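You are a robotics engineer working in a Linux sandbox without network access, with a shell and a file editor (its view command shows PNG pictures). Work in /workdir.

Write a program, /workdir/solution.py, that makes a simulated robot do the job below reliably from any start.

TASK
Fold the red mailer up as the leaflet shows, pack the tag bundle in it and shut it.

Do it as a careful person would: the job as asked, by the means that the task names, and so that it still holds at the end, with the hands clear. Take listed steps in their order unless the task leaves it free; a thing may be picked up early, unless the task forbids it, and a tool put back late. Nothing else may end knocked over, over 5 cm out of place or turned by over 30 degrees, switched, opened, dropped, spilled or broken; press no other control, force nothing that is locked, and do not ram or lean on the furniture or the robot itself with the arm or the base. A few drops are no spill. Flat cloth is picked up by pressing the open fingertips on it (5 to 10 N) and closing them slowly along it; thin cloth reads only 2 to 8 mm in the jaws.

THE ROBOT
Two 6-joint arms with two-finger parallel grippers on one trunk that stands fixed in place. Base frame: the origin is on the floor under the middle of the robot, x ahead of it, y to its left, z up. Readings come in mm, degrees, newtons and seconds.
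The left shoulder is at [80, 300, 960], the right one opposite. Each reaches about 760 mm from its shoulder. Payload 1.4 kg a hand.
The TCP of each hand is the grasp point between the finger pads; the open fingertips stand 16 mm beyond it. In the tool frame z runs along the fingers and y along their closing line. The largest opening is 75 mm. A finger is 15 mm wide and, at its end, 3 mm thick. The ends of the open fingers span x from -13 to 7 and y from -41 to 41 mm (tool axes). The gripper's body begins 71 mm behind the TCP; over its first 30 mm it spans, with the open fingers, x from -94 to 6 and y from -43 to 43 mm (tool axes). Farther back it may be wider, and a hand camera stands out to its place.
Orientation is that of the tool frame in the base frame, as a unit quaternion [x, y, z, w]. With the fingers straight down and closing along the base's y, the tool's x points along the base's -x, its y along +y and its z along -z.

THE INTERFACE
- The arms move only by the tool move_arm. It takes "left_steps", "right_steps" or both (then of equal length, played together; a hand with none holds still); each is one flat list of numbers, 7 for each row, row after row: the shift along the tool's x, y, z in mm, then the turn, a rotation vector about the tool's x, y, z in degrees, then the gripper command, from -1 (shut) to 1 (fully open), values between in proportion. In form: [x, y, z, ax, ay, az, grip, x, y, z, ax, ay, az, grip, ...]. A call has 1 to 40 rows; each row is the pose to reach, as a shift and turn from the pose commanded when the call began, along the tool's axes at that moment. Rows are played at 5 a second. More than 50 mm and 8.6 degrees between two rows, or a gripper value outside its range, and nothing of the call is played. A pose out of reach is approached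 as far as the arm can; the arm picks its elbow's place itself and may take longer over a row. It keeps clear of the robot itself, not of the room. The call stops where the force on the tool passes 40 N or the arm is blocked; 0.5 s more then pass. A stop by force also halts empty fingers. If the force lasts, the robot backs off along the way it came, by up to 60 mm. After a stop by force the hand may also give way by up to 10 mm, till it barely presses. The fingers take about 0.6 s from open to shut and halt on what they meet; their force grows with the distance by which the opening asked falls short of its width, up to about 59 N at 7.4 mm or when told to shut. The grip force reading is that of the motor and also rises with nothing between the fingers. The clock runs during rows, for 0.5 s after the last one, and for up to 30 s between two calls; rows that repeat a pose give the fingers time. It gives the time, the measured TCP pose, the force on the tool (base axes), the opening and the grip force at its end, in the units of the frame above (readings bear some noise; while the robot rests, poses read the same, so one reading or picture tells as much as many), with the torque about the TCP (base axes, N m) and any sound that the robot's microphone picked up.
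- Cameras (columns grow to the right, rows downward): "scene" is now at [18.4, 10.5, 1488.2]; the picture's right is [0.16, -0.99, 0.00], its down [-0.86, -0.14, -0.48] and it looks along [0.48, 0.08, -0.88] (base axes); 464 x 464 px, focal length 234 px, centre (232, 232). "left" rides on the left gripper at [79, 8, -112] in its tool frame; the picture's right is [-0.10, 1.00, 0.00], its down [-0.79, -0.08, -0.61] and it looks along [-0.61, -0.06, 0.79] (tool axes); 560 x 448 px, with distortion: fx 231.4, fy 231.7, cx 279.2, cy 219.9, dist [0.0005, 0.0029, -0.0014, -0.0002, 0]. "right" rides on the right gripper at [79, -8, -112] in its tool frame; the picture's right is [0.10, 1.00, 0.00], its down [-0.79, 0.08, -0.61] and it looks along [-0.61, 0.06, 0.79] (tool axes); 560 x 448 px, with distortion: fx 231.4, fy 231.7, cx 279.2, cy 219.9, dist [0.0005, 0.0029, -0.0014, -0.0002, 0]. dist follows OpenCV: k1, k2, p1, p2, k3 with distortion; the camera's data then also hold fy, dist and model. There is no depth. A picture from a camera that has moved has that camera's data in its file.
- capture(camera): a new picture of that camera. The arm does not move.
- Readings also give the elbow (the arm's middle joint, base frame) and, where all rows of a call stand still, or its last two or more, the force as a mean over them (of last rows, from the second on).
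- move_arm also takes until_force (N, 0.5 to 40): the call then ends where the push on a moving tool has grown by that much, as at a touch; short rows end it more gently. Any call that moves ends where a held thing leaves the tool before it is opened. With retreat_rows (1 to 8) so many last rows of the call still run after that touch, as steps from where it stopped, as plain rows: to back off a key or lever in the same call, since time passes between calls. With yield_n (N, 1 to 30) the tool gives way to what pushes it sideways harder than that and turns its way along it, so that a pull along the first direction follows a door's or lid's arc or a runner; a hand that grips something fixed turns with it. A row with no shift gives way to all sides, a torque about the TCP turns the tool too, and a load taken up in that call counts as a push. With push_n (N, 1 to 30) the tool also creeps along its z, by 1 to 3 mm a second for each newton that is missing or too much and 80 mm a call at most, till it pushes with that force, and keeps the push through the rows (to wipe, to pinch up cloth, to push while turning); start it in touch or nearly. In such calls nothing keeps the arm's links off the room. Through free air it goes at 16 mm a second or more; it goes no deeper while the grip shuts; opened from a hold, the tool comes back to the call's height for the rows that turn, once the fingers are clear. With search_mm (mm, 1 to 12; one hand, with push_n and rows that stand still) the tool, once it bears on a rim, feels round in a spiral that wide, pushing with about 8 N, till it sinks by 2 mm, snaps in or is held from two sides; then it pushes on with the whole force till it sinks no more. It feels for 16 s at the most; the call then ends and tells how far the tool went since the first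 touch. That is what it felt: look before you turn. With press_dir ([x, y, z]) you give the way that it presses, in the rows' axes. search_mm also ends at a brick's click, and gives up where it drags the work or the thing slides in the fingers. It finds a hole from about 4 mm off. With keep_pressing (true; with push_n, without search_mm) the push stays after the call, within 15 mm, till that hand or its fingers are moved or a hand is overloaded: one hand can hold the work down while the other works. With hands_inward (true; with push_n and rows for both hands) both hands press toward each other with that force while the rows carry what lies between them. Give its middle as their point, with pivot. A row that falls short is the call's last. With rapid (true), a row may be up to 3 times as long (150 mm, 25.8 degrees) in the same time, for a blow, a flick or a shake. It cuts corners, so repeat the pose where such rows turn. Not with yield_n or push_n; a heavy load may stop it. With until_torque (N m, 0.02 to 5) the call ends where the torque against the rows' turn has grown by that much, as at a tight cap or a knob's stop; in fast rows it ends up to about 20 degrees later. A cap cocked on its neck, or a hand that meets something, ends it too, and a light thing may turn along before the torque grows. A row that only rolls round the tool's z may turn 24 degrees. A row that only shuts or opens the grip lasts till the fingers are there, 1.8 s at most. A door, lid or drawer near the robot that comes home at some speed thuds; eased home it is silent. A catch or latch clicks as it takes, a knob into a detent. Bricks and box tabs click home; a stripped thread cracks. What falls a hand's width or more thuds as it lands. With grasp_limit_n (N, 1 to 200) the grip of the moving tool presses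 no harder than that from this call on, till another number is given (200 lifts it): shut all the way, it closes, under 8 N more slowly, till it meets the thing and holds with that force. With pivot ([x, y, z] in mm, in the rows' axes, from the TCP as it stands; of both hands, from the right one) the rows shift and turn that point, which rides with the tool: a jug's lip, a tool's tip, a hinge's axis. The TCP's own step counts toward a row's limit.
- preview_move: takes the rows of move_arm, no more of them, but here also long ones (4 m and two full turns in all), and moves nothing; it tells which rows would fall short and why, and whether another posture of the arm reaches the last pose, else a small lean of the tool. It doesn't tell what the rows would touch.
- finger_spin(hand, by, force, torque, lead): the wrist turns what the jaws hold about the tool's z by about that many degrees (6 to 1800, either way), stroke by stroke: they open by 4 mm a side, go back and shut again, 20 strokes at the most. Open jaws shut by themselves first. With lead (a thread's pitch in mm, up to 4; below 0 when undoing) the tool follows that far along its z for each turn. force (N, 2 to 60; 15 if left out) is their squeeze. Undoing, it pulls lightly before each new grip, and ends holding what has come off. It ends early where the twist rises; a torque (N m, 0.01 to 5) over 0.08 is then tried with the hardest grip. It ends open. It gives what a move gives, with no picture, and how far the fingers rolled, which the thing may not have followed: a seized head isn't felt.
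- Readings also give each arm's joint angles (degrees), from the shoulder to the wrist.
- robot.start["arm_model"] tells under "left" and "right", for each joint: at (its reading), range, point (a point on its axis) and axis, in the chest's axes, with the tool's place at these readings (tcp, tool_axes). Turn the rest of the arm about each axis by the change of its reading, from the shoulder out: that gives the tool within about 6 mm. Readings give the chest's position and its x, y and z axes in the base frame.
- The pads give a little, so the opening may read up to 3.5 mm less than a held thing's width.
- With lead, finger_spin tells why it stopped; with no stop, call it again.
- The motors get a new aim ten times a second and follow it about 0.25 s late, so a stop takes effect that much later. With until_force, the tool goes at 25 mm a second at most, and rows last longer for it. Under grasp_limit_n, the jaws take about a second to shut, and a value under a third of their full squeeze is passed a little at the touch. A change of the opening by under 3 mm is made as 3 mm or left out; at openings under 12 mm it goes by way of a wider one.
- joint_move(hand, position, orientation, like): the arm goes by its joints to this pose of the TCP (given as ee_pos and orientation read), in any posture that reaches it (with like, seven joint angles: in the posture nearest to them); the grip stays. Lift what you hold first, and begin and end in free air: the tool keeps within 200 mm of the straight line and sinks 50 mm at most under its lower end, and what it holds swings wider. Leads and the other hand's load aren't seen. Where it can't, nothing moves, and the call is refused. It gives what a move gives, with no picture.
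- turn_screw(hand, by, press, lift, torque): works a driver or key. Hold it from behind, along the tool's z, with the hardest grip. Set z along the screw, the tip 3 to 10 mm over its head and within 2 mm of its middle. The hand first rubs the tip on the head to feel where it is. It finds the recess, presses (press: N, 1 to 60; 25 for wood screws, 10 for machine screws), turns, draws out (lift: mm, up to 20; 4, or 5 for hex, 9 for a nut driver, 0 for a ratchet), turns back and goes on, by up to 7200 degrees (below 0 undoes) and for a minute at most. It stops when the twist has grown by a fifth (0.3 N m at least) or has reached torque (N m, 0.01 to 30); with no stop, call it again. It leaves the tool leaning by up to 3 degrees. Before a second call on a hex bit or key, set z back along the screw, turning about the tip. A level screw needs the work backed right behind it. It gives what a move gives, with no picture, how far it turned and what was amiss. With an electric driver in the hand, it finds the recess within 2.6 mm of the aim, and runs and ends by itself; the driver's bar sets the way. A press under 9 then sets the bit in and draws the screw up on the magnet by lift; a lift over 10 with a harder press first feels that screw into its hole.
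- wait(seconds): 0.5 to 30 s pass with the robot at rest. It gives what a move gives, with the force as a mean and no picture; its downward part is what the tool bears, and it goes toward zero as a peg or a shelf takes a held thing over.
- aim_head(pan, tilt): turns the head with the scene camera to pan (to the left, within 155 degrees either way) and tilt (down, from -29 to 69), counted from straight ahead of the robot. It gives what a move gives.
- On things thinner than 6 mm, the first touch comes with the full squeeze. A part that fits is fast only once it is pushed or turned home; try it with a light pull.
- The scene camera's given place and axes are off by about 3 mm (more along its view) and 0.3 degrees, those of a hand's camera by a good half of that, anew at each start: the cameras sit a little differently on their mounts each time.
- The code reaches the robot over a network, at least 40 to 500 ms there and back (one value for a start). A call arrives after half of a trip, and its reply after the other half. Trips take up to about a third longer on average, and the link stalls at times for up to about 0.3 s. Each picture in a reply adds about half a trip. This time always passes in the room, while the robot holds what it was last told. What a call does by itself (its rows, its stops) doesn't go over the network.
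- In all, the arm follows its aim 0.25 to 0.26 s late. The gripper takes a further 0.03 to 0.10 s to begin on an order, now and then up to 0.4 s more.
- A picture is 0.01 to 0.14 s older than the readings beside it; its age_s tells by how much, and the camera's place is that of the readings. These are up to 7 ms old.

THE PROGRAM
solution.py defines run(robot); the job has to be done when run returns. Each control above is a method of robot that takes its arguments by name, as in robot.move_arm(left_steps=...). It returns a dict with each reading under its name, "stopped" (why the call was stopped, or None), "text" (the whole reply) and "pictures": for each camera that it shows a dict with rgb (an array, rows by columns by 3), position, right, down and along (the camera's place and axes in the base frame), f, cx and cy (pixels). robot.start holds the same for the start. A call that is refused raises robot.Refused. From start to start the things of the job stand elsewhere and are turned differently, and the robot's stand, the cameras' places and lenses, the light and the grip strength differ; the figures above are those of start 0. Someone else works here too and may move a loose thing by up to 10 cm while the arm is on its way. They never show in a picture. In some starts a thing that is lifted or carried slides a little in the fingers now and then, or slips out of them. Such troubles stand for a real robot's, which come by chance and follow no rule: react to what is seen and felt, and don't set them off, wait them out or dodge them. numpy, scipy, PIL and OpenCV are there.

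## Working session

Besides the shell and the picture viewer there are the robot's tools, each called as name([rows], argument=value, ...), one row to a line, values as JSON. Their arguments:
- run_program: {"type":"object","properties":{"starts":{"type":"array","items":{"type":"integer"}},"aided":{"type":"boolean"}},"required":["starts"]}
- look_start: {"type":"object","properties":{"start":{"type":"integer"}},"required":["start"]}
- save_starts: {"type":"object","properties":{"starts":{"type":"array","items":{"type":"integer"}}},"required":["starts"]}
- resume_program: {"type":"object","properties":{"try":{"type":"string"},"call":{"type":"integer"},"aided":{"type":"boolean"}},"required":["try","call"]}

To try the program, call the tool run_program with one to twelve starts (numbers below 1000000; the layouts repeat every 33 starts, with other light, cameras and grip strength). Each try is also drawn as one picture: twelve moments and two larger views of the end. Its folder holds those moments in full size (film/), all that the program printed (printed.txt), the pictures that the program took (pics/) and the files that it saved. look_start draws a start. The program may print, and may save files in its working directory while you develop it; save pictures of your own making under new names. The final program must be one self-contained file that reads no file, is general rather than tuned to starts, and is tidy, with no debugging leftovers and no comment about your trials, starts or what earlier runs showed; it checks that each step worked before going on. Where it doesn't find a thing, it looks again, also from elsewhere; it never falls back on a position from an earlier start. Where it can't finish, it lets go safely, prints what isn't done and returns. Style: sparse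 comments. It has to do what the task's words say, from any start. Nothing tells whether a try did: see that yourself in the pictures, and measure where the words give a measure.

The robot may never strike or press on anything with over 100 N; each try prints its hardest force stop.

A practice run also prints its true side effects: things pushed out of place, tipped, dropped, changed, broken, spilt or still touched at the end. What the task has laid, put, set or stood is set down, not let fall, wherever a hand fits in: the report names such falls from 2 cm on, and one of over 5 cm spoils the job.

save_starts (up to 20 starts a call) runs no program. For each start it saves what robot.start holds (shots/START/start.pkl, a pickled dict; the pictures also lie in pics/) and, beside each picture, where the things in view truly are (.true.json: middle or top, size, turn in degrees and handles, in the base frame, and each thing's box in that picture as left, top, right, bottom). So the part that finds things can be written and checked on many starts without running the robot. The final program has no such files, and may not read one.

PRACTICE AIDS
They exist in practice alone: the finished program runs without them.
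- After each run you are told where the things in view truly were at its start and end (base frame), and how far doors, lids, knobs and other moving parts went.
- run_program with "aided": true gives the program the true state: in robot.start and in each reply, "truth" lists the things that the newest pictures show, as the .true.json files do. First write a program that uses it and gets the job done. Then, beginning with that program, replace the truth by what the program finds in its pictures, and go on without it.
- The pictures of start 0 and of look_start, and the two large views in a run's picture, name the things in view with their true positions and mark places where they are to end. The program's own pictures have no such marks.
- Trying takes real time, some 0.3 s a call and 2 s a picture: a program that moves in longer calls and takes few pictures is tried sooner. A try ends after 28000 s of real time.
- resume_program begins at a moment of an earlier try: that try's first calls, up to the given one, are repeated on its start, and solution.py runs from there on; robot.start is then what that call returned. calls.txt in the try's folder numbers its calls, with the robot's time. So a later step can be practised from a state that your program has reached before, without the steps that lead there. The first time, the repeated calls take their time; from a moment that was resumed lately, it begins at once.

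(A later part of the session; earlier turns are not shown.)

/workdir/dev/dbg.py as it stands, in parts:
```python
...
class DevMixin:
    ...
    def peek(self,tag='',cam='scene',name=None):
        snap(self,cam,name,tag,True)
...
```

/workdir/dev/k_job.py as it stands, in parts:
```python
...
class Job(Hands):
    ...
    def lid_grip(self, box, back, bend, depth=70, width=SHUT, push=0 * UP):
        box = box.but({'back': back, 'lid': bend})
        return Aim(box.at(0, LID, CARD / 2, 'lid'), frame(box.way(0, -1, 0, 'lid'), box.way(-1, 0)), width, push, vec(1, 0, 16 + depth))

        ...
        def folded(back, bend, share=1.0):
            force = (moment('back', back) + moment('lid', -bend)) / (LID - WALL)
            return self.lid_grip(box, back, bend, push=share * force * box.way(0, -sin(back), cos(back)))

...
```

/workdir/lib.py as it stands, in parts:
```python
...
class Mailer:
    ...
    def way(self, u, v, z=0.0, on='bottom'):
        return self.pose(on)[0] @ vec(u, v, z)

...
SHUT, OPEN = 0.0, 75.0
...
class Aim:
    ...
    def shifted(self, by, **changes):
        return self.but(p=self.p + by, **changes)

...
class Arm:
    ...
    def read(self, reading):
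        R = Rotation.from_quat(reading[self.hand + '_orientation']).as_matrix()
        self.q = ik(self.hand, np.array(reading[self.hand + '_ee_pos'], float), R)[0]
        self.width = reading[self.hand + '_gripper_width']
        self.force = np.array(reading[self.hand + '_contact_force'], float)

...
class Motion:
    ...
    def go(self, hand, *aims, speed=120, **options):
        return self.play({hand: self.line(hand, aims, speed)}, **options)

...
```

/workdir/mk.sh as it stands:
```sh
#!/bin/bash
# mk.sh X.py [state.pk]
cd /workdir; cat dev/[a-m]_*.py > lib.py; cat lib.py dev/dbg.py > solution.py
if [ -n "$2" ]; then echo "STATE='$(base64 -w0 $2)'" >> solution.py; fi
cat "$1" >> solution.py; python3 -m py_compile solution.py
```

```bash
cd /workdir; cat dev/f_hands.py dev/k_job.py
```

```text
# ---------------------------------------------------------------- hands at the table

PARK = vec(-45, 0, 100, 70, 90, 0)
SPOTS = [vec(u, v, CARD) for u, v in ((-104, 0), (104, 0), (0, 138), (0, 0), (0, -66), (-155, 0), (155, 0), (0, 203))]


def cos(degrees):
    return np.cos(np.radians(degrees))


def sin(degrees):
    return np.sin(np.radians(degrees))


def panel_grid(outline, step=11):
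    low, high = outline.min(0), outline.max(0)
    inner = [(u, v, CARD / 2) for u in np.arange(low[0] + 2, high[0], step) for v in np.arange(low[1] + 2, high[1], step)
             if cv2.pointPolygonTest(outline[:, :2].astype(np.float32), (u, v), False) > 0]
    rim = [a + (b - a) * t for a, b in zip(outline, np.roll(outline, -1, axis=0))
           for t in np.linspace(0, 1, int(np.linalg.norm(b - a) / step) + 1, endpoint=False)]
    return np.array(inner + rim)


GRIDS = {name: panel_grid(outline) for name, outline in OUTLINES.items()}


def card_points(box, skip=()):
    return np.vstack([grid @ box.pose(name)[0].T + box.pose(name)[1] for name, grid in GRIDS.items() if name not in skip])


def pointing(azimuth, tilt):
    return vec(cos(azimuth) * sin(tilt), sin(azimuth) * sin(tilt), -cos(tilt))


def lowest_tip(R):
    """The point of the shut fingers that meets the table first."""
    return vec(1 - np.clip(30 * R[2, 0], -6, 6), -np.clip(15 * R[2, 1], -2.7, 2.7), 16)


def facing(hand, p, z, x, most=106):
    """An orientation with z as given and x as near to the wanted way as the wrist can roll."""
    R = frame(z, x)
    for _ in range(4):
        roll = ik(hand, p - R @ POINT, R)[0][5]
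        R = R @ spin([0, 0, SIGN[hand] * (roll - np.clip(roll, -most, most))])
    return R


class Hands(Motion):
    def __init__(self, robot):
        super().__init__(robot)
        self.box = self.bundle = self.front_edge = None

    def shape(self, hand, aim):
        q, margin = self.arms[hand].joints(aim)
        return aim, hand_points(aim), arm_balls(hand, q), margin

    def room(self, hand, aims, other=None, card=None, floor=None, alone=True):
        """The least room, in mm, that a hand has at these aims; a joint's margin counts 1 mm a degree."""
        beside, its_points, its_balls, _ = self.shape(OTHER[hand], other or self.arms[OTHER[hand]].aim)
        gaps = []
        for aim, points, balls, margin in (self.shape(hand, aim) for aim in aims):
            gaps.append([margin, arms_gap(balls, its_balls), hand_gap(aim, its_points).min(), hand_gap(beside, points).min(),
                         body_gap(points), body_gap(balls[:7], BALLS[:7, 4]),
                         points[-len(PALM_SKIN):, 2].min() - TABLE if floor is None else points[:, 2].min() - TABLE - floor,
                         99 if card is None else hand_gap(aim, card).min(),
                         np.maximum(self.front_edge + 365 - points[:, 0], points[:, 2] - TABLE - 320).min()])
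        self.gaps = np.min(gaps, axis=0)
        return self.gaps.min() if alone else self.gaps[1:4].min()

    def things(self):
        points = card_points(self.box)
        return points if self.bundle is None else np.vstack([points, self.bundle.points()])

    def travel(self, hand, goal):
        """Takes a free hand to a goal on a way that keeps clear of everything."""
        arm, things = self.arms[hand], self.things()
        start = arm.aim.but(push=0 * UP)
        middle = (arm.joints(start)[0] + arm.joints(goal)[0]) / 2
        park = arm.aim_at(PARK, goal.width)
        ways = [[]] + [[arm.aim_at(middle - (0, up, 0, 0, 0, 0), goal.width)] for up in (8, 16, 26)]
        for up in (50, 110):
            a, b = start.shifted(UP * up), goal.shifted(UP * up)
            ways += [[a], [b], [a, b]]
        a, b = (x.shifted(-50 * x.R[:, 2] + 20 * UP) for x in (start, goal))
        ways += [[a], [b], [a, b], [park], [a, park, b]]
        needed = min(self.room(hand, [start, goal], card=things, floor=0) - 3, 15)
        best = -np.inf, None
        for way in ways:
            stops = [start] + way + [goal]
            rows = sum((self.swing(hand, b, a) for a, b in zip(stops, stops[1:])), [])
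            best = max(best, (self.room(hand, rows, card=things, floor=0), rows), key=lambda x: x[0])
            if best[0] >= needed:
                break
        if best[0] < min(needed, 2):
            raise Trouble(f'no free way for the {hand} hand')
        return self.play({hand: best[1]})

    def park(self, hand):
        self.travel(hand, self.arms[hand].aim_at(PARK, SHUT))

    def hold(self, hand, work, boxes, spots, force=20):
        """Pins the bottom down, clear of the other hand's work and of the card in all these states."""
        card = np.vstack([card_points(box, ['bottom']) for box in boxes])
        card = card[card[:, 2] > TABLE + 4]
        work = work[::max(len(work) // 7, 1)] + work[-1:]
        out = np.degrees(np.arctan2(*(self.box.origin - shoulder(hand))[1::-1]))

        def options():
            for tilt in (30, 20, 42):
                for azimuth in (0, 25, 50, -25, 75):
                    for roll in (0, 45, -45, 90, -90):
                        R = frame(pointing(out - SIGN[hand] * azimuth, tilt), -pointing(out, 90)) @ spin([0, 0, roll])
                        yield from (Aim(self.box.at(u, v, CARD), R, tip=lowest_tip(R)) for u, v in spots)

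        def room(aim):
            own = self.room(hand, [aim], work[-1], card if len(card) else None)
            return own if own < 4 else min(own, self.room(OTHER[hand], work, aim, alone=False))

        aim = choose(options(), room)
        self.press(hand, aim, force)

    def press(self, hand, aim, force):
        self.travel(hand, aim.shifted(-aim.R[:, 2] * 60))
        self.go(hand, aim.shifted(-aim.R[:, 2] * 4), speed=100)
        self.go(hand, aim.shifted(UP * 2), aim.but(push=-UP * 4), aim.but(push=-UP * force), speed=50)

    def let_go(self, hand, back=70):
        aim = self.arms[hand].aim.but(push=0 * UP)
        self.go(hand, aim, aim.shifted(UP * 4), aim.shifted(-aim.R[:, 2] * back), speed=90)

    def leaning(self, hand, p, tilt):
        """The shut fingers on a point, the hand leaning toward its shoulder."""
        out = np.degrees(np.arctan2(*(p - shoulder(hand))[1::-1]))
        R = frame(pointing(out - 15 * SIGN[hand] * (tilt > 0), tilt), -pointing(out, 90))
        return Aim(p, R, tip=lowest_tip(R))

    def shove_plan(self, path):
        """Fingertips of both hands on the flat blank along a path of its places, or None."""
        best = 0, None
        for spots in ((a, b) for a in SPOTS for b in SPOTS if np.linalg.norm(a - b) > 145):
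            points = [[Mailer(place).at(*spot) for spot in spots] for place in (path[0], path[len(path) // 2], path[-1])]
            if min(a[1] - b[1] for a, b in points) < 20:
                continue
            far = [max(np.linalg.norm((p[k] - shoulder(hand))[:2]) for p in points) for k, hand in enumerate(HANDS)]
            tilts = [np.clip((d - 440) / 3.6, 12, 44) for d in far]
            if max(far) > 640:
                continue
            aims = [[self.leaning(hand, p[k], tilts[k]) for k, hand in enumerate(HANDS)] for p in points]
            best = max(best, (min(self.room('left', [a], b) if self.arms['right'].joints(b)[1] > 4 else -1 for a, b in aims),
                              (spots, tilts)), key=lambda x: x[0])
            if best[0] > 12:
                break
        if best[1]:
            return {hand: [self.leaning(hand, Mailer(place).at(*spot), tilt) for place in path]
                    for hand, spot, tilt in zip(HANDS, *best[1])}

    def shove(self, rows, force=16):
        for hand in HANDS:
            self.travel(hand, rows[hand][0].shifted(UP * 30))
        self.together({h: [r[0].shifted(UP * 3), r[0].but(push=-UP * 4), r[0].but(push=-UP * force)] for h, r in rows.items()}, 50)
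        drags = {}
        for hand, aims in rows.items():
            ways = np.gradient([a.p for a in aims], axis=0)
            ways /= np.linalg.norm(ways, axis=1, keepdims=True) + 0.5
            drags[hand] = [a.but(push=force * (0.55 * way - UP)) for a, way in zip(aims, ways)]
            drags[hand] = [aims[0].toward(drags[hand][0], 0.5).but(push=(drags[hand][0].push - force * UP) / 2)] + drags[hand]
            drags[hand] += [drags[hand][-1], aims[-1].but(push=(drags[hand][-1].push - force * UP) / 2), aims[-1].but(push=-force * UP)]
        self.play(drags)
        self.together({h: [r[-1], r[-1].shifted(UP * 30)] for h, r in rows.items()}, 60)

    def together(self, aims, speed):
        return self.play({hand: self.line(hand, way, speed) for hand, way in aims.items()})


def choose(options, room, enough=10, least=0):
    """The first option with enough room, else the one with the most."""
    best = -np.inf, None
    for option in options:
        best = max(best, (room(option), option), key=lambda x: x[0])
        if best[0] >= enough:
            break
    if best[0] < least:
        raise Trouble('no room for the hands')
    return best[1]


# ---------------------------------------------------------------- the job

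LENGTH = {'front': 157, 'back': 157, 'lid': 145, 'tuck': 137, 'outer': 93, 'top': 87, 'ear': 43, 'wing': 83}
WORKER = {-1: 'left', 1: 'right'}


def moment(kind, angle):
    """What it takes to fold a crease so far, in N mm."""
    return 0.028 * LENGTH[kind] * np.clip(0.41 * angle + 8, 0, max(angle, 0))


def pad(R, toward, width):
    """The end of the pad of the finger that lies toward a side."""
    return vec(1, np.sign(R[:, 1] @ toward) * width / 2, 16)


class Job(Hands):
    def pry(self, hand, edge, angles, force):
        """Lifts a flat flap by the friction of a pad on its cut edge."""
        def pushed(angle, along, down=0, out=0):
            aim, inward = edge(angle)
            return aim.shifted(-inward * out, push=inward * along - UP * down)
        self.travel(hand, pushed(0, 0, out=4).shifted(UP * 30))
        self.go(hand, pushed(0, 0, out=4).shifted(UP * 3), speed=80)
        touch = (0, 1, 4), (0, 5, 4), (0, 5, 4), (3, 5, 2), (6, 4), (6, 4), (force(0) + 1, 2.5), (force(0), 1)
        self.play({hand: [pushed(0, *x) for x in touch] + [pushed(a, force(a)) for a in angles]})
        return pushed(angles[-1], 0), pushed(angles[-1] * 0.8, 0, out=22)

    def lid_grip(self, box, back, bend, depth=70, width=SHUT, push=0 * UP):
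        box = box.but({'back': back, 'lid': bend})
        return Aim(box.at(0, LID, CARD / 2, 'lid'), frame(box.way(0, -1, 0, 'lid'), box.way(-1, 0)), width, push, vec(1, 0, 16 + depth))

    def back_wall(self):
        box, hand = self.box, 'left'

        def edge(chord):
            R, r = frame(box.way(0, -sin(4), -cos(4)), box.way(-1, 0)), TIP - WALL - min(chord, 45) ** 2 / 400
            return (Aim(box.at(0, WALL + r * cos(chord), r * sin(chord) + 0.2), R, 70, tip=pad(R, box.way(0, 1), 70)),
                    box.way(0, -cos(chord), -sin(chord)))

        def folded(back, bend, share=1.0):
            force = (moment('back', back) + moment('lid', -bend)) / (LID - WALL)
            return self.lid_grip(box, back, bend, push=share * force * box.way(0, -sin(back), cos(back)))

        self.hold('right', [edge(0)[0], edge(40)[0], folded(90, 0), folded(140, -45)], [box.but({'back': 140, 'lid': -45})],
                  [(0, -18), (15, -18)])
        # a first lift leaves the edge just off the table, where the pad gets below it
        self.go(hand, *self.pry(hand, edge, np.arange(1, 20, 2), lambda a: 7), speed=60)
        self.peek('first')
        for _ in range(4):
            self.pry(hand, edge, np.r_[1:30:2, 31:65:3], lambda a: np.interp(a, (15, 40, 55), (4, 2, 1)))
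            self.peek('64')
            self.go(hand, edge(0)[0].but(p=box.at(0, 84, 98), push=box.way(0, -1.5)), speed=70)
            if self.see().angles['back'] > 20:
                break
        else:
            raise Trouble("the lid doesn't lift")
        # held lightly, the lid slides in the fingers till it stands straight over the wall
        self.go(hand, *[self.lid_grip(box, 55, 30, 59)] * 6, speed=60, grasp_limit_n=4)
        self.peek('pinched')
        self.go(hand, self.lid_grip(box, 75, 12), self.lid_grip(box, 90, 0), speed=50)
        self.peek('straight')
        self.go(hand, *[self.lid_grip(box, 90, 0)] * 3, grasp_limit_n=40)
        self.go(hand, *[folded(*x) for x in ((110, -20), (125, -35), (140, -45))], speed=70)
        self.go(hand, folded(120, -30, 0.5), folded(100, -15, 0), folded(82, 0, 0), speed=70)
        self.box = box.but({'back': 82, 'lid': 0, 'tuck': 0})

    def front_work(self, box, s=-1):
        R = frame(box.way(-0.1 * s, 0.17, -1), box.way(s, 0))

        def wall(angle, share=1.0):
            width = np.interp(angle, (0, 40, 90), (75, 70, 30))
            if angle < 80:
                p, push = box.at(s * 42, -WALL - 45.5 * cos(angle), 0.8 + 45.5 * sin(angle)) + R[:, 2] * 8, box.way(0, 4)
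            else:
                p = box.but({'front': angle}).at(s * 42, -WALL - 38, 0, 'front')
                push = moment('front', angle) / 38 * box.way(0, sin(angle), cos(angle))
            return Aim(p, R, width, push * share, pad(R, box.way(0, -1), width))
        return wall

    def to_edge(self, goal):
        """Drags the blank by its lid till the front wall sticks out over the table's edge."""
        box = self.box
        self.go('left', self.lid_grip(box, 82, 0).shifted(UP * 4))
        self.let_go('right')
        self.park('right')
        path = [Mailer(box.place + (goal - box.place) * t, box.angles) for t in np.linspace(0, 1, 21)]
        self.play({'left': [self.lid_grip(b, 82, 0).shifted(UP * 4) for b in path]})
        self.peek('carried')
        self.box = box = path[-1]
        self.hold('right', [self.lid_grip(box, 82, 0)], [box], [(104, 0), (150, 0)], 12)
        self.peek('held')
        self.go('left', self.lid_grip(box, 82, 0, width=40), self.lid_grip(box, 78, -5, 100, 60), self.lid_grip(box, 78, -5, 150, 60), speed=80)
        self.box = box.but({'back': 72, 'lid': -12})
        self.let_go('right')
        self.park('left')
        self.park('right')

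    def front_wall(self):
        box, hand = self.box, 'left'
        wall = self.front_work(box)
        self.hold('right', [wall(a) for a in range(0, 141, 20)], [box.but({'front': a}) for a in (90, 140)], [(40, 22), (25, 22)])
        start = wall(0, 0).shifted(box.way(0, -7))
        self.travel(hand, start.shifted(UP * 40))
        self.go(hand, start, speed=80)
        self.go(hand, wall(0), speed=30)
        self.play({hand: [wall(a) for a in range(0, 141, 5)] + [wall(a, 0) for a in range(135, 80, -10)]})
        self.box = box.but({'front': 80})

    def wall_grip(self, box, u, angle, width=SHUT):
        box = box.but({'front': angle})
        return Aim(box.at(u, -WALL - 22, CARD / 2, 'front'), frame(box.way(0, 1, 0, 'front'), box.way(np.sign(u), 0)), width)

    def to_bench(self, goal):
        """Drags the box by its front wall to where the hands have room."""
        box = self.box
        self.go('left', self.wall_grip(box, -42, 78, 30), *[self.wall_grip(box, -42, 78)] * 3, speed=60, grasp_limit_n=30)
        self.let_go('right')
        self.park('right')
        steps = int(np.abs(goal - box.place).max() / 12) + 2
        self.play({'left': [self.wall_grip(Mailer(box.place + (goal - box.place) * t), -42, 78) for t in np.linspace(0, 1, steps)]})
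        self.box = box = Mailer(goal, {**box.angles, 'front': 72})
        self.go('left', self.wall_grip(box, -42, 72), self.wall_grip(box, -42, 72, 30), self.wall_grip(box, -42, 72, 30), speed=60)
        self.let_go('left')

    def ear_work(self, s, wall):
        box, hand, name, t = self.box, WORKER[s], (wall + ' ear', s), 1 if wall == 'back' else -1

        def ear(angle, share=1.0):
            bent = box.but({name: angle, wall: np.interp(angle, (0, 110, 160), (box.angles[wall], 58, 45))})
            p, turn = bent.at(s * (EAR + 29), t * (WALL + 15), -4, name), np.interp(angle, (0, 90, 160), (-10, 0, 35))
            R = facing(hand, p, box.way(-s * cos(turn) * sin(38), t * sin(turn) * sin(38), -cos(38)), box.way(-s, 0))
            return Aim(p, R, SHUT, share * moment('ear', angle) / 29 * bent.way(0, 0, 1, name), vec(1, 0, 16))
        return ear

    def fold_ear(self, s, wall):
        hand, ear = WORKER[s], self.ear_work(s, wall)
        first = self.box.angles[wall + ' ear', s] - 25
        self.travel(hand, ear(first, 0).shifted(-40 * ear(first).R[:, 2]))
        self.go(hand, ear(first, 0))
        self.play({hand: [ear(a) for a in np.linspace(first + 10, 160, 19)]})
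        self.peek()
        self.play({hand: [ear(a, 0) for a in range(150, 50, -15)]})
        self.let_go(hand, 50)

    def side_work(self, s):
        box = self.box

        def edge(angle):
            R = frame(box.way(-s * sin(4), 0, -cos(4)), box.way(0, -1))
            return (Aim(box.at(s * (131 + 47 * cos(angle)), -22, 47 * sin(angle) + 0.2), R, 40, tip=pad(R, box.way(s, 0), 40)),
                    box.way(-s * cos(angle), 0, -sin(angle)))

        def roll(outer, over, lean=0, width=SHUT, share=1.0, gap=None):
            """One finger on the inner wall, which is turned by over against the outer wall."""
            bent = box.but({('outer', s): outer, ('top', s): over / 2, ('inner', s): over / 2})
            p, R = bent.at(s * (INNER + 23), -6, 0, ('inner', s)), frame(box.way(-s * sin(lean), sin(12), -cos(lean)), box.way(0, -1))
            arms = [box.local(p) - box.local(bent.at(s * u, 0, 0.8, on)) for u, on in ((SIDE, 'bottom'), (130, ('top', s)))]
            force = np.linalg.solve([(-a[2], s * a[0]) for a in arms], [moment('outer', outer), moment('top', over / 2)])
            force *= share * min(1, 4.5 / max(np.linalg.norm(force), 1e-6))
            if gap is not None:
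                width = SIDE + CARD / 2 + gap - s * box.local(p)[0]
            tip = pad(R, box.way(-s, 0), width + np.interp(outer + over, (170, 200), (5.6, 0))) + (4, 0, 0)
            return Aim(p, R, width, box.way(s * force[0], 0, force[1]), tip)
        return edge, roll

    def hold_for(self, s):
        edge, roll = self.side_work(s)
        work = [edge(0)[0], edge(76)[0], roll(0, 25, 50), roll(50, 54, 35), roll(90, 66, 0, 50), roll(90, 145, 0, 40)]
        self.hold(WORKER[-s], work, [self.box.but({('outer', s): 90, ('top', s): 45, ('inner', s): 45})], [(-s * 10, 0), (-s * 25, 0)])

    def raise_side(self, s):
        hand = WORKER[s]
        for _ in range(5):
            self.go(hand, *self.pry(hand, self.side_work(s)[0], np.arange(4, 77, 6), lambda a: 4), speed=60)
            box = self.see()
            if box.at(s * END, 0, 0, ('inner', s))[2] > TABLE + 11:
                break
        else:
            raise Trouble("a side doesn't lift")
        roll = self.side_work(s)[1]
        under = roll(0, 25, 50, share=0)
        self.travel(hand, under.shifted(box.way(s * 45, 0, 25)))
        self.go(hand, under.shifted(box.way(s * 30, 0)), under, roll(10, 42, 50, share=0.5), roll(35, 50, 45), roll(50, 54, 35),
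                roll(65, 58, 22), roll(80, 63, 10), roll(90, 66), roll(90, 66, 0, 50), roll(90, 66, 0, 50), roll(91, 90, 0, 50),
                roll(91, 105, 0, 50), speed=50)
        self.box = box.but({('outer', s): 90, ('top', s): 60, ('inner', s): 45, ('front ear', s): 90, ('back ear', s): 90})

    def press_ears(self, s):
        """Stands the front and back walls upright by pressing down the ears of one side."""
        box, hand = self.box, WORKER[s]
        ears = (box.angles['front ear', s] + box.angles['back ear', s]) / 2
        first = min(box.angles['front'], box.angles['back'])

        def skis(R, angle, force=0):
            p = box.local(box.but({'front': angle, ('front ear', s): ears}).at(s * (EAR + 33), -WALL - 34.5, 0.8, ('front ear', s)))
            return Aim(box.at(p[0], 0, p[2]), R, min(OPEN, -2 * p[1] * (R[:, 1] @ box.way(0, 1)) * s - 6), -UP * force, vec(-21, 0, 0))

        ways = (box.way(-s * cos(turn), sin(turn)) for turn in (0, -10, -20, 10, -30))
        R = choose((frame(way * sin(42) - UP * cos(42), way) for way in ways), lambda R: self.room(hand, [skis(R, first), skis(R, 90)]), 6)
        self.travel(hand, skis(R, first).shifted(UP * 30))
        self.go(hand, skis(R, first).shifted(UP * 3), skis(R, first, 7), skis(R, first, 7), speed=50)
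        self.peek('touch', hand, 'a')
        self.play({hand: [skis(R, a, 11) for a in np.linspace(first, 92, 7)]})
        self.box = box.but({'front': 90, 'back': 90})

    def lock_side(self, s):
        hand, roll = WORKER[s], self.side_work(s)[1]
        self.go(hand, roll(91, 120, 0, 50), roll(91, 135, 0, 45), roll(90, 145, 0, 40), roll(90, 155, share=0, gap=1), speed=40)
        pinch = Aim(self.box.at(s * 77.6, -6, 17), roll(90, 150).R)
        self.peek('155')
        self.go(hand, pinch.but(width=14), *[pinch] * 4, grasp_limit_n=20)
        self.peek('pinched', hand, 'b')
        self.go(hand, pinch.but(width=30), pinch.but(width=30))
        self.let_go(hand)
```

```bash
cd /workdir; cat dev/dbg.py dev/x1.py dev/ops.py; ls runs; ls runs/041_start11; cat runs/041_start11/out.txt
```

```text
import builtins, pickle, time
np.set_printoptions(precision=1, suppress=True, linewidth=200)
_out = open('out.txt', 'w')
def print(*a):
    builtins.print(*a, file=_out, flush=True)
TN = {'front wall':'front','back wall':'back','lid':'lid','tuck flap':'tuck'}
for _s,_n in ((-1,'left'),(1,'right')):
    for _a,_b in (('outer wall','outer'),('wall top','top'),('inner wall','inner'),('front ear','front ear'),('back ear','back ear'),('lid wing','wing')): TN[f'{_n} {_a}']=(_b,_s)
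PIV={'front':(0,-46),'back':(0,46),'lid':(0,93.1),'tuck':(0,182.7)}
for _s in(-1,1): PIV.update({('outer',_s):(_s*80.8,0),('top',_s):(_s*127.8,0),('inner',_s):(_s*132.55,0),('front ear',_s):(_s*78.4,-70),('back ear',_s):(_s*78.4,70),('wing',_s):(_s*72.4,137.1)})
def short(n): return n if isinstance(n,str) else 'LR'[n[1]>0]+''.join(w[0] for w in n[0].split())
def fmt(ang): return ' '.join(f'{short(k)}={v:.0f}' for k,v in ang.items() if abs(v)>0.9)
class Spy:
    """wraps the robot: counts calls, keeps the truth"""
    def __init__(self, robot):
        self.robot=robot; self.start=robot.start; self.Refused=robot.Refused; self.n=0; self.ang={}; self.m=None; self.t=0; self.bundle=None; self.pics=[]; self.tilt=0; self.z=741
        self.note(robot.start)
    def note(self,r):
        self.t=r.get('time',self.t); tr=r.get('truth') or []; self.truth=tr; self.seen={}; piv={}
        for t in tr:
            nm=t['name'].replace('red mailer ','')
            if nm in TN: self.seen[TN[nm]]=t['now']; piv[TN[nm]]=t['pivot']
            if nm=='tag bundle': self.bundle=t
        self.ang.update(self.seen)
        for t in tr:
            if t['name']=='red mailer':
                x0=np.array([*t['centre'][:2],t['yaw']]); self.tilt=t['tilt']; self.z=t['centre'][2]
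                def f(x):
                    m=Mailer(x,self.ang); return np.concatenate([(x-x0)]+[(m.at(*PIV[k],0.8,on=k)-p)[:2] for k,p in piv.items() if PANELS[k][0]=='bottom' or PANELS[k][0] in piv])
                self.m=Mailer(least_squares(f,x0,loss='soft_l1').x,self.ang)
        if self.m is not None: self.m=self.m.but(self.ang)
    def __getattr__(self,name):
        def call(**kw):
            r=getattr(self.robot,name)(**kw); self.n+=1
            if name!='preview_move': self.note(r)
            extra=[l for l in r['text'].split('\n') if not l.startswith(('left_','right_','time','chest','head','left joints','right joints','taken','every row'))]
            if extra and name!='capture': print('   !',self.n,extra)
            if name=='capture':
                self.last=r['pictures'][kw['camera']]
            return r
        return call
def show(M,h,tag='',m=None,tip=None):
    arm=M.arms[h]; m=m or M.robot.m; a=arm.actual(arm.aim.tip if tip is None else tip)
    print(f"{M.robot.n} {tag} {h[0]} at{m.local(a.p)} err{(a.p-arm.aim.p)@m.R} push{arm.pushing(a.tip)@m.R} F{-arm.force@m.R} w{arm.width}")
def snap(M,cam,name=None,tag='',all=False):
    v=M.look(cam); S=M.robot
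    if name: pickle.dump((v.picture,dict(position=v.position,axes=v.axes,place=S.m.place,ang=dict(S.ang),seen=S.seen,cam=cam,arms={h:vars(M.arms[h].actual()) for h in HANDS})),open(f'{S.n:03d}{name}.pkl','wb'))
    print('    ',tag,S.m.place,f'tilt {S.tilt} z {S.z}' if S.tilt else '',fmt(S.ang if all else S.seen))
    return v
def save_state(M,**more):
    pickle.dump(dict(arms={h:(a.cal,a.sent,vars(a.aim)) for h,a in M.arms.items()},ang=M.robot.ang,place=M.robot.m.place,**more),open(f'state{M.robot.n}.pk','wb')); print('STATE',M.robot.n)
HP = np.array([[0,0,16],[7,45,-71],[7,-45,-71],[-94,45,-71],[-94,-45,-71],[105,25,-100],[105,-25,-100],[105,25,-140],[105,-25,-140],[-44,0,-200]], float)

def hop(M,h,aim,high=800):
    arm=M.arms[h]; q0,q1=arm.joints(arm.aim)[0],arm.joints(aim)[0]; lift=np.zeros(6)
    low=lambda q:(lambda p,R:(p+HP@R.T)[:,2].min())(*fk(h,q)[:2]); high=min(high,low(q0)-3,low(q1)-3)
    while min(low(a+(b-a)*t) for a,b in((q0,(q0+q1)/2+lift),((q0+q1)/2+lift,q1)) for t in np.linspace(0,1,9))<high and lift[1]>-30: lift[1]-=3
    if lift[1]<0:
        mid=arm.aim_at((q0+q1)/2+lift,aim.width); return M.play({h:M.swing(h,mid)+M.swing(h,aim,mid)})
    return M.play({h:M.swing(h,aim)})
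def dev_calibrate(M,m,n=6):
    rng=np.random.default_rng(1)
    U=np.array([(178,0),(-178,0),(178,40),(-178,40),(178,-40),(-178,-40),(100,-88),(-100,-88),(0,-92),(119,70),(-119,70),(108,150),(-108,150),(50,223),(-50,223)],float)
    P=np.array([m.at(*u) for u in U])
    M.play({h:M.swing(h,M.arms[h].aim_at(PARK,0)) for h in HANDS})
    for h in HANDS:
        arm=M.arms[h]; v=View(M.robot.start['pictures'][h]); p0=np.array(M.robot.start[h+'_ee_pos']); R0=Rotation.from_quat(M.robot.start[h+'_orientation']).as_matrix()
        cp=R0.T@(v.position-p0); C=R0.T@v.axes; Q=[]
        for it in range(60000):
            q=rng.uniform([-20,0,50,-30,35,-110],[80,90,160,85,145,110]); p,R,_,_=fk(h,q); H=p+HP@R.T
            if H[:,2].min()<795 or H[:,2].min()>880 or H[:,0].max()>560 or H[:,0].min()<150 or R[2,2]>-0.45: continue
            c=(P-p-R@cp)@R@C; uv=231*c[:,:2]/c[:,2:]+[279,220]
            vis=(c[:,2]>0)&(uv[:,0]>10)&(uv[:,0]<550)&(uv[:,1]>10)&(uv[:,1]<400)&~((abs(uv[:,0]-290)<130)&(uv[:,1]>260))&(c[:,2]<330)
            if vis.sum()>=11: Q.append(q)
            if len(Q)>=30: break
        Q=np.array(Q); pick=[Q[np.abs(Q[:,5]).argmin()]]
        while len(pick)<n: pick.append(Q[np.min([np.linalg.norm((Q-p)*[2,1,1,1,1,0.6],axis=1) for p in pick],0).argmax()])
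        sights=[]
        for q in sorted(pick,key=lambda q:q[5]):
            hop(M,h,arm.aim_at(q,0)); v=M.look(h); c=camera_from_blank(v,m)
            if c is None: print('no fit'); continue
            sights.append((v.mount,*c)); arm.cal=calibrate(h,sights); arm.aim=arm.aim_at(arm.sent,0)
            print('  sight',h,c[0]-v.position,rotvec(c[1]@v.axes.T))
        print(h,[round(float(x),2) for x in arm.cal]); hop(M,h,arm.aim_at(PARK,0))
def restore(M):
    import base64
    st=pickle.loads(base64.b64decode(STATE)); S=M.robot
    for h,(cal,sent,aim) in st['arms'].items():
        a=M.arms[h]; a.cal=cal; a.sent=sent; a.aim=Aim(**aim)
    S.ang=st['ang']; S.m=Mailer(st['place'],S.ang); return st
def cs(a): return np.cos(np.radians(a))
def sn(a): return np.sin(np.radians(a))
def gaps(M,L,R):
    ql,ml=M.arms['left'].joints(L); qr,mr=M.arms['right'].joints(R)
    return np.array([ml,mr,arms_gap(arm_balls('left',ql),arm_balls('right',qr)),min(hand_gap(L,hand_points(R)).min(),hand_gap(R,hand_points(L)).min()),*[min(body_gap(hand_points(a)),body_gap(arm_balls(h,q)[:7],BALLS[:7,4])) for h,a,q in (('left',L,ql),('right',R,qr))]])
class DevMixin:
    def see(self,tag='',cam='scene',name=None,all=True):
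        snap(self,cam,name,tag,all); self.box=self.robot.m; return self.box
    def peek(self,tag='',cam='scene',name=None):
        snap(self,cam,name,tag,True)
class Dev(DevMixin,Job if 'Job' in globals() else Hands): pass
def run(robot):
    S=Spy(robot); M=Dev(S)
    try:
        if 'STATE' in globals():
            st=restore(M); M.box=S.m; vars(M).update(st.get('more',{}))
        main(M,S)
    except Exception:
        import traceback; print(traceback.format_exc()); print(getattr(M,'gaps',None))
def keep(M): save_state(M,more={k:v for k,v in vars(M).items() if k in('front_edge','right_edge')})
def main(M,S):
    M.front_edge=270; M.see('start')
    M.back_wall(); M.peek('back'); M.to_edge(vec(340,100,-90)); M.see('edge'); keep(M); M.front_wall(); M.peek('front'); M.to_bench(vec(410,100,-90)); M.see('bench'); keep(M)
    for s in (-1,1):
        box=M.box; work=[M.ear_work(s,w)(a) for w in ('front','back') for a in (-25,60,110,160)]
        M.hold(WORKER[-s],work,[box],[(-s*10,0),(-s*25,0)])
        for w in ('front','back'):
            M.fold_ear(s,w); M.see(w)
        M.let_go(WORKER[-s]); M.park(WORKER[-s]); M.park(WORKER[s])
    M.see(); keep(M)
def moment(name,angle):
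    L={'front':157,'back':157,'lid':145,'tuck':137,'outer':93,'top':87,'inner':87,'front ear':43,'back ear':43,'wing':83}[name if isinstance(name,str) else name[0]]
    return 0.028*L*min(angle,0.41*angle+8)
def ears(M,h,s,names):
    for name,t in names:
        m=M.box; n=(name,s); R=frame(m.way(-s*sin(35),0,-cos(35)),m.way(-s,0))
        def ear(e,push=True):
            b=m.but({n:e}); w=b.way(0,0,1,n); return Aim(b.at(s*(EAR+28),t*(WALL+20),-4,n),R,0,push*moment(n,max(e,0))/28*w,vec(1,0,16))
        e0=m.angles[n]-25; A=ear(e0,False); M.travel(h,A.shifted(-R[:,2]*40)); M.go(h,A); M.play({h:[ear(e) for e in np.arange(e0+10,126,9)]})
        M.play({h:[ear(e,False) for e in range(115,30,-15)]}); M.let_go(h,50); M.see(name)
def side_lift(M,h,s):
    m=M.box; R=frame(m.way(-s*sin(4),0,-cos(4)),m.way(0,-1)); k=np.sign(R[:,1]@m.way(s,0))
    def edge(a,N=0,out=0,down=0):
        r=47+out; return Aim(m.at(s*(131+r*cos(a)),-22,r*sin(a)+0.2),R,40,m.way(-s*N*cos(a),0,-N*sin(a)-down),vec(1,k*20,16))
    for it in range(3):
        A=edge(0,out=4); M.travel(h,A.shifted(UP*30)); M.go(h,A.shifted(UP*3),speed=80)
        M.go(h,edge(0,0,4,6),edge(0,0,4,6),edge(0,0,4,1),edge(0,2,0,1),edge(0,3.5,0,1),speed=20); show(M,h,'edge')
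        M.play({h:[edge(a,3.3) for a in np.arange(4,77,6)]}); show(M,h,'up'); M.peek()
        M.go(h,edge(76),edge(66,out=20),edge(40,out=35)); m=M.see('rest')
        if m.at(s*END,0,0,('inner',s))[2]>TABLE+8: break
def roll_aim(m,s,th,ph,lam,w=0,gap=None,f=1,r=23,fw=12):
    b=m.but({('outer',s):th,('top',s):ph/2,('inner',s):ph/2}); p=b.at(s*(INNER+r),-6,0,('inner',s))
    R=frame(m.way(-s*sin(lam),sin(fw),-cos(lam)),m.way(0,-1)); k=np.sign(R[:,1]@m.way(s,0)); q=m.local(p)
    if gap is not None: w=(SIDE+0.8+gap-s*q[0])/cos(lam)
    hs=[m.local(b.at(s*SIDE,0,0.8)),m.local(b.at(s*(TOP+INNER)/2,0,0.8,('top',s)))]
    J=np.array([[-(q-x)[2],s*(q-x)[0]] for x in hs]); F=np.linalg.solve(J,[moment('outer',th)*(gap is None),moment('top',ph/2)]) if gap is None else 0*UP[:2]
    F*=f*min(1,4.5/max(np.linalg.norm(F),1e-6))
    return Aim(p,R,w,m.way(s*F[0],0,F[1]),vec(5,-k*(w/2+np.interp(th+ph,(170,200),(2.8,0))),16))
003_start2
004_start0
005_start0
006_start11
007_start11
008_start11
009_start11
010_start11
010_start24
010_start3
011_start11
012_start11
013_start11
014_start11
015_start11
016_start11
017_start11
018_start11
019_start11
020_start11
021_start11
022_start11
023_start32
024_start11
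025_start11
026_start11
027_start11
028_start11
029_start11
030_start11
031_start11
032_start11
033_start11
034_start11
035_start11
036_start11
037_start11
038_start11
039_start11
040_start11
041_start11
calls.txt
film
film.png
out.txt
pics
printed.txt
solution.py
     start [375.7 116.9  -5.3]  
     first [376.3 117.4  -5.3]  
     64 [376.3 117.4  -5.2]  back=39 lid=32 tuck=5
      [376.2 117.4  -5.3]  back=39 lid=49 tuck=1
     pinched [376.2 117.4  -5.3]  back=36 lid=44 tuck=2
     straight [376.3 117.5  -5.3]  back=57 lid=45 tuck=1
     back [376.3 117.3  -5.2]  back=45 lid=49 tuck=-12
     carried [311.7  98.6 -89.3] tilt 3 z 744.0 back=42 lid=38 tuck=-2
     held [312.9  99.2 -89.6]  back=46 lid=38 Ro=-6 Rt=2 Ri=3 tuck=-1
Traceback (most recent call last):
  File "solution.py", line 1052, in run
    main(M,S)
    ~~~~^^^^^
  File "solution.py", line 1059, in main
    M.back_wall(); M.peek('back'); M.to_edge(vec(340,100,-90)); M.see('edge'); keep(M); M.front_wall(); M.peek('front'); M.to_bench(vec(410,100,-90)); M.see('bench'); keep(M)
                                   ~~~~~~~~~^^^^^^^^^^^^^^^^^^
  File "solution.py", line 821, in to_edge
    self.go('left', self.lid_grip(box, 82, 0, width=40), self.lid_grip(box, 78, -5, 100, 60), self.lid_grip(box, 78, -5, 150, 60), speed=80)
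    ~~~~~~~^^^^^^^^^^^^^^^^^^^^^^^^^^^^^^^^^^^^^^^^^^^^^^^^^^^^^^^^^^^^^^^^^^^^^^^^^^^^^^^^^^^^^^^^^^^^^^^^^^^^^^^^^^^^^^^^^^^^^^^^^^^^^^^^^
  File "solution.py", line 448, in go
    return self.play({hand: self.line(hand, aims, speed)}, **options)
           ~~~~~~~~~^^^^^^^^^^^^^^^^^^^^^^^^^^^^^^^^^^^^^^^^^^^^^^^^^
  File "solution.py", line 415, in play
    raise Trouble(f"the {hand} arm doesn't reach")
<run_path>.Trouble: the left arm doesn't reach

[ 23.1  61.4  48.7  36.2  47.2 128.6  53.6  40.2 170.7]
```

```bash
cd /workdir; ls v | head -50; ls start0/pics; ls runs/041_start11/pics runs/041_start11/film; cat sheet.py; cat shots/11/pics/000_scene.true.json | head -c 3500
```

```text
a.png
all.png
b.png
l0.png
s0.png
000_left.json
000_left.png
000_right.json
000_right.png
000_scene.json
000_scene.png
runs/041_start11/film:
00_122s.png
01_122s.png
02_131s.png
03_139s.png
04_140s.png
05_150s.png
06_152s.png
07_156s.png
08_162s.png
09_175s.png
10_181s.png
11_181s.png

runs/041_start11/pics:
083_scene.json
083_scene.png
084_scene.json
084_scene.png
094_scene.json
094_scene.png
099_scene.json
099_scene.png
101_scene.json
101_scene.png
103_scene.json
103_scene.png
105_scene.json
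105_scene.png
109_scene.json
109_scene.png
115_scene.json
115_scene.png
119_scene.json
119_scene.png
import sys,glob,pickle,cv2,numpy as np,os
# usage: sheet.py run names... [-c cols] [-s scale] [-r x0,y0,x1,y1]
a=sys.argv[1:]; opt={'-c':3,'-s':1.0,'-r':None,'-o':'v/a.png'}
for k in list(opt):
    if k in a:
        i=a.index(k); opt[k]=a[i+1]; del a[i:i+2]
run=sorted(glob.glob(f'runs/{a[0]}*'))[-1] if a[0]!='last' else sorted(glob.glob('runs/*'))[-1]
ims=[]
for n in a[1:]:
    fs=sorted(glob.glob(f'{run}/{n}.pkl'),key=os.path.getmtime) or sorted(glob.glob(f'{run}/{n}.png')) or sorted(glob.glob(f'{run}/pics/{n}.png'))
    fs.sort()
    for f in fs:
        im=pickle.load(open(f,'rb'))[0]['rgb'][:,:,::-1].copy() if f.endswith('pkl') else cv2.imread(f)
        if im.shape[:2]==(448,560):
            im=cv2.rotate(im,cv2.ROTATE_180)
            if opt['-r']:
                x0,y0,x1,y1=map(int,opt['-r'].split(',')); im=im[y0:y1,x0:x1]
        elif im.shape[:2]==(464,464): im=cv2.resize(im[110:334,92:372],(560,448),interpolation=cv2.INTER_CUBIC)
        if ims: im=cv2.resize(im,ims[0].shape[1::-1],interpolation=cv2.INTER_CUBIC)
        else: im=cv2.resize(im,None,fx=float(opt['-s']),fy=float(opt['-s']),interpolation=cv2.INTER_CUBIC)
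        im=cv2.convertScaleAbs(im,alpha=1.45)
        cv2.putText(im,os.path.basename(f)[:-4],(4,16),0,0.55,(0,255,255),2)
        ims.append(im)
c=min(int(opt['-c']),len(ims))
while len(ims)%c: ims.append(ims[0]*0)
cv2.imwrite(opt['-o'],np.vstack([np.hstack(ims[i:i+c]) for i in range(0,len(ims),c)]))
{"time_s": 0.0, "things": [{"name": "red mailer", "centre": [410.0, -9.0, 741.0], "size": [161.0, 92.0, 2.0], "yaw": -77.0, "tilt": 0, "foot_top_z": [740.0, 742.0], "box": [188, 215, 236, 248]}, {"name": "tag bundle", "centre": [531.0, -178.0, 751.0], "size": [105.0, 55.0, 22.0], "yaw": 91.0, "tilt": 0, "foot_top_z": [740.0, 762.0], "box": [236, 188, 264, 206]}, {"name": "red mailer inside", "top": [414.0, -8.0, 742.0], "size": [122.0, 66.0], "yaw": -77.0}, {"name": "red mailer left front ear", "centre": [323.0, 72.0, 741.0], "handles": [[323.0, 87.0, 741.0]], "moves": "turns", "axis": [0.98, 0.22, 0.0], "pivot": [325.0, 52.0, 741.0], "now": -0.0, "shut_open": [90.0, 0.0], "box": [186, 249, 200, 261]}, {"name": "red mailer left wall top", "centre": [382.0, 118.0, 741.0], "moves": "turns", "axis": [0.98, 0.22, 0.0], "pivot": [382.0, 116.0, 741.0], "now": -0.0, "shut_open": [90.0, 0.0], "box": [175, 233, 183, 253]}, {"name": "red mailer left outer wall", "centre": [388.0, 93.0, 741.0], "moves": "turns", "axis": [0.98, 0.22, 0.0], "pivot": [393.0, 70.0, 741.0], "now": -0.0, "shut_open": [90.0, 0.0], "box": [176, 228, 196, 254]}, {"name": "red mailer left inner wall", "centre": [376.0, 143.0, 741.0], "handles": [[373.0, 158.0, 741.0]], "moves": "turns", "axis": [0.98, 0.22, 0.0], "pivot": [381.0, 121.0, 741.0], "now": 0.0, "shut_open": [90.0, 0.0], "box": [164, 233, 181, 257]}, {"name": "red mailer front wall", "centre": [343.0, -24.0, 741.0], "moves": "turns", "axis": [-0.22,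 0.98, 0.0], "pivot": [365.0, -19.0, 741.0], "now": 0.0, "shut_open": [90.0, 0.0], "box": [196, 234, 241, 260]}, {"name": "red mailer left back ear", "centre": [455.0, 101.0, 741.0], "handles": [[448.0, 115.0, 741.0]], "moves": "turns", "axis": [0.98, 0.22, 0.0], "pivot": [462.0, 83.0, 741.0], "now": 0.0, "shut_open": [90.0, 0.0], "box": [176, 219, 188, 231]}, {"name": "red mailer back wall", "centre": [478.0, 6.0, 741.0], "moves": "turns", "axis": [0.22, -0.98, 0.0], "pivot": [455.0, 1.0, 741.0], "now": -0.0, "shut_open": [90.0, 0.0], "box": [188, 205, 227, 228]}, {"name": "red mailer left lid wing", "centre": [527.0, 109.0, 741.0], "handles": [[533.0, 125.0, 741.0]], "moves": "turns", "axis": [0.98, 0.22, 0.0], "pivot": [528.0, 92.0, 741.0], "now": 0.0, "shut_open": [90.0, 0.0], "box": [176, 201, 183, 217]}, {"name": "red mailer right front ear", "centre": [365.0, -119.0, 741.0], "handles": [[372.0, -133.0, 741.0]], "moves": "turns", "axis": [-0.98, -0.22, 0.0], "pivot": [359.0, -101.0, 741.0], "now": -0.0, "shut_open": [90.0, 0.0], "box": [236, 231, 249, 244]}, {"name": "red mailer lid", "centre": [545.0, 21.0, 741.0], "moves": "turns", "axis": [0.22, -0.98, 0.0], "pivot": [501.0, 11.0, 741.0], "now": -0.0, "shut_open": [90.0, 0.0], "box": [180, 189, 221, 216]}, {"name": "red mailer right outer wall", "centre": [433.0, -111.0, 741.0], "moves": "turns", "axis": [-0.98, -0.22, 0.0], "pivot": [428.0, -88.0, 741.0], "now": -0.0, "shut_open": [90.0, 0.0], "box": [227, 210, 248, 234]}, {"name": "red mailer right back ear", "centre": [498.0, -90.0, 741.0], "handles": [[497.0, -105.0, 741.0]], "moves": "turns", "axis": [-0.98, -0.22, 0.0], "pivot": [496.0, -70.0, 741.0], "now": 0.0, "shut_open": [90.0, 0.0], "box": [223, 204, 236, 214]}, {"name": "red mailer right wall top",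 "centre": [439.0, -136.0, 741.0], "moves": "turns", "axis": [-0.98, -0.22, 0.0], "pivot": [438.0, -134.0, 741.0], "now": -0.0, "shut_open": [90.0, 0.0]}]}
```

View /workdir/runs/041_start11/film.png

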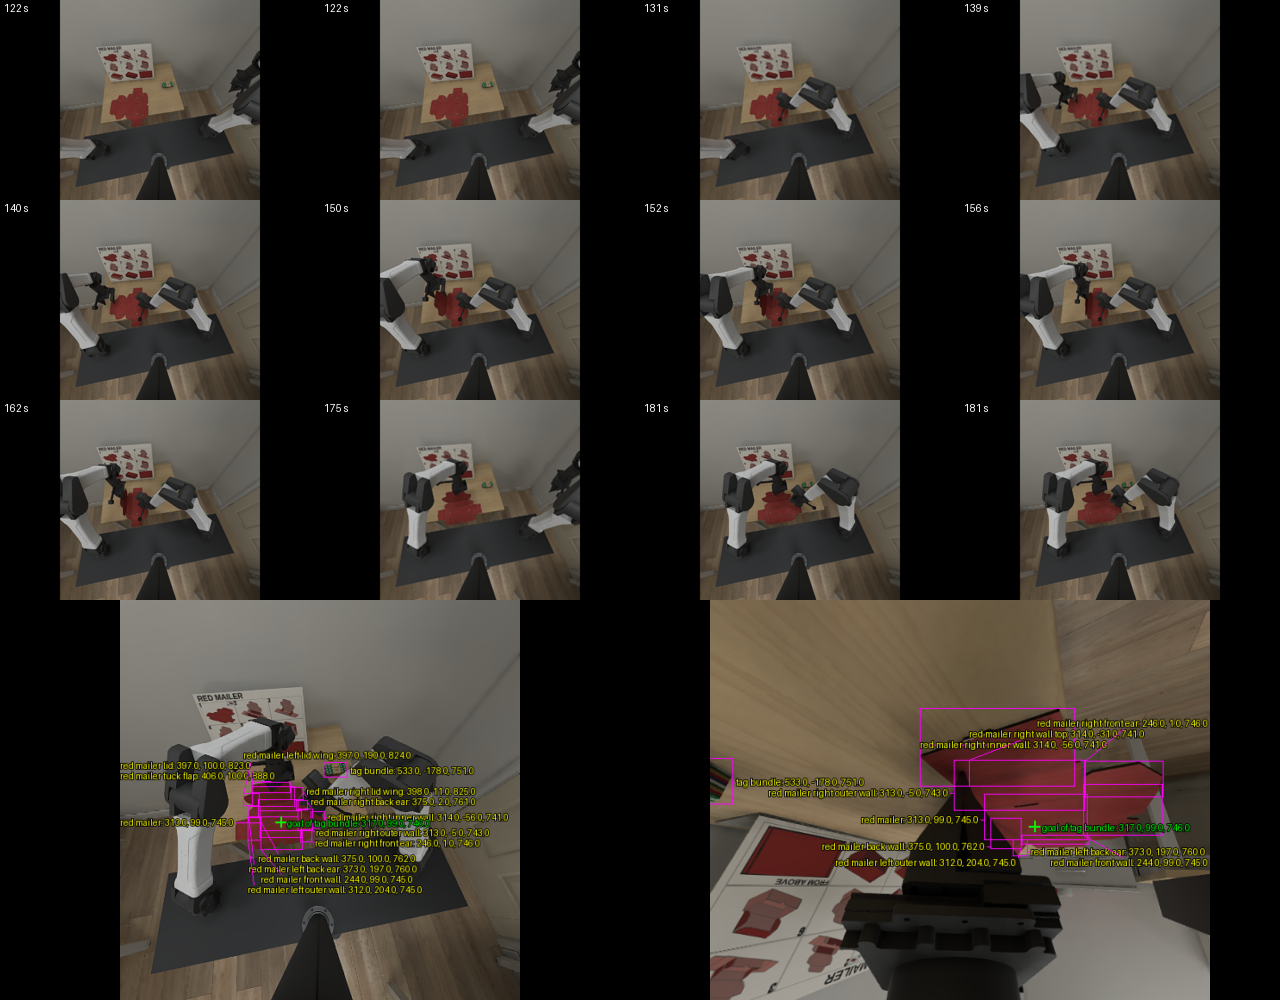

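```bash
cd /workdir; python3 - <<'E'
import re
s=open('dev/k_job.py').read()
a=s.index("        # held lightly, the lid slides"); b=s.index("        self.go(hand, *[folded(*x) for x in ((110, -20)")
s=s[:a]+"""        self.go(hand, self.lid_grip(box, 38, 48, width=30), *[self.lid_grip(box, 38, 48)] * 4, speed=60, grasp_limit_n=40)
        self.peek('pinched')
        self.go(hand, *[folded(*x) for x in ((55, 32), (72, 16), (90, 0))], speed=60)
        self.peek('straight')
"""+s[b:]
s=s.replace("depth=70, width=SHUT","depth=62, width=SHUT")
s=s.replace("""(125, -35), (140, -45))], speed=70)
""","""(125, -35), (140, -45))], speed=70)
        self.peek('over')
""")
s=s.replace("self.lid_grip(box, 82, 0, width=40), self.lid_grip(box, 78, -5, 100, 60), self.lid_grip(box, 78, -5, 150, 60), speed=80)",
"self.lid_grip(box, 82, 0, width=OPEN), self.lid_grip(box, 82, 0, width=OPEN).shifted(box.way(-150, 0)), speed=100)")
open('dev/k_job.py','w').write(s)
E
./mk.sh dev/x1.py runs/026_start11/state34.pk; tail -5 runs/041_start11/calls.txt; head -3 runs/041_start11/calls.txt
```

```text
90 174.9 s capture
91 178.4 s move_arm
92 179.6 s move_arm
93 181.0 s move_arm
94 181.1 s capture
1 0.1 s capture
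2 3.2 s move_arm
3 12.3 s move_arm
```

resume_program(try="026_start11", call=62, aided=true)

```text
start 11: the program ran to its end; ended at 312 s after 93 calls; force stops 0; side effects: none; picture: runs/042_start11/film.png
truly, at the start (base frame, mm): red mailer middle [410.0, -9.0, 741.0], turned -77.0 degrees; tag bundle middle [531.0, -178.0, 751.0], turned 91.0 degrees; red mailer inside top [414.0, -8.0, 742.0], turned -77.0 degrees; red mailer left front ear middle [323.0, 72.0, 741.0], turned to -0.0 degrees (shut 90.0, open 0.0); red mailer left wall top middle [382.0, 118.0, 741.0], turned to -0.0 degrees (shut 90.0, open 0.0); red mailer left outer wall middle [388.0, 93.0, 741.0], turned to -0.0 degrees (shut 90.0, open 0.0); red mailer left inner wall middle [376.0, 143.0, 741.0], turned to 0.0 degrees (shut 90.0, open 0.0); red mailer front wall middle [343.0, -24.0, 741.0], turned to 0.0 degrees (shut 90.0, open 0.0); red mailer left back ear middle [455.0, 101.0, 741.0], turned to 0.0 degrees (shut 90.0, open 0.0); red mailer back wall middle [478.0, 6.0, 741.0], turned to -0.0 degrees (shut 90.0, open 0.0); red mailer left lid wing middle [527.0, 109.0, 741.0], turned to 0.0 degrees (shut 90.0, open 0.0); red mailer right front ear middle [365.0, -119.0, 741.0], turned to -0.0 degrees (shut 90.0, open 0.0); red mailer lid middle [545.0, 21.0, 741.0], turned to -0.0 degrees (shut 90.0, open 0.0); red mailer right outer wall middle [433.0, -111.0, 741.0], turned to -0.0 degrees (shut 90.0, open 0.0); red mailer right back ear middle [498.0, -90.0, 741.0], turned to 0.0 degrees (shut 90.0, open 0.0); red mailer right wall top middle [439.0, -136.0, 741.0], turned to -0.0 degrees (shut 90.0, open 0.0)
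truly, at the end (base frame, mm): red mailer middle [412.0, 31.0, 741.0], turned -83.0 degrees; tag bundle middle [501.0, -158.0, 751.0], turned 89.0 degrees; red mailer inside top [416.0, 31.0, 742.0], turned -83.0 degrees; red mailer left inner wall middle [395.0, 185.0, 741.0], turned to -0.0 degrees (shut 90.0, open 0.0)
truly, parts that move: red mailer left front ear turns from 90 (shut) to 0 (open) degrees: -0 at the start, -1.4 to 0.7 on the way, -1.4 at the end; red mailer left wall top turns from 90 (shut) to 0 (open) degrees: -0 at the start, -0 to -0 on the way, -0 at the end; red mailer left outer wall turns from 90 (shut) to 0 (open) degrees: -0 at the start, -0 to 0.8 on the way, 0 at the end; red mailer left inner wall turns from 90 (shut) to 0 (open) degrees: 0 at the start, 0 to 0 on the way, -0 at the end; red mailer front wall turns from 90 (shut) to 0 (open) degrees: 0 at the start, 0 to 73 on the way, 56.3 at the end; red mailer left back ear turns from 90 (shut) to 0 (open) degrees: 0 at the start, -10.3 to 0.7 on the way, 0.7 at the end; red mailer back wall turns from 90 (shut) to 0 (open) degrees: -0 at the start, -0 to 143.7 on the way, 52.3 at the end; red mailer left lid wing turns from 90 (shut) to 0 (open) degrees: 0 at the start, 0 to 0.2 on the way, 0.2 at the end
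```

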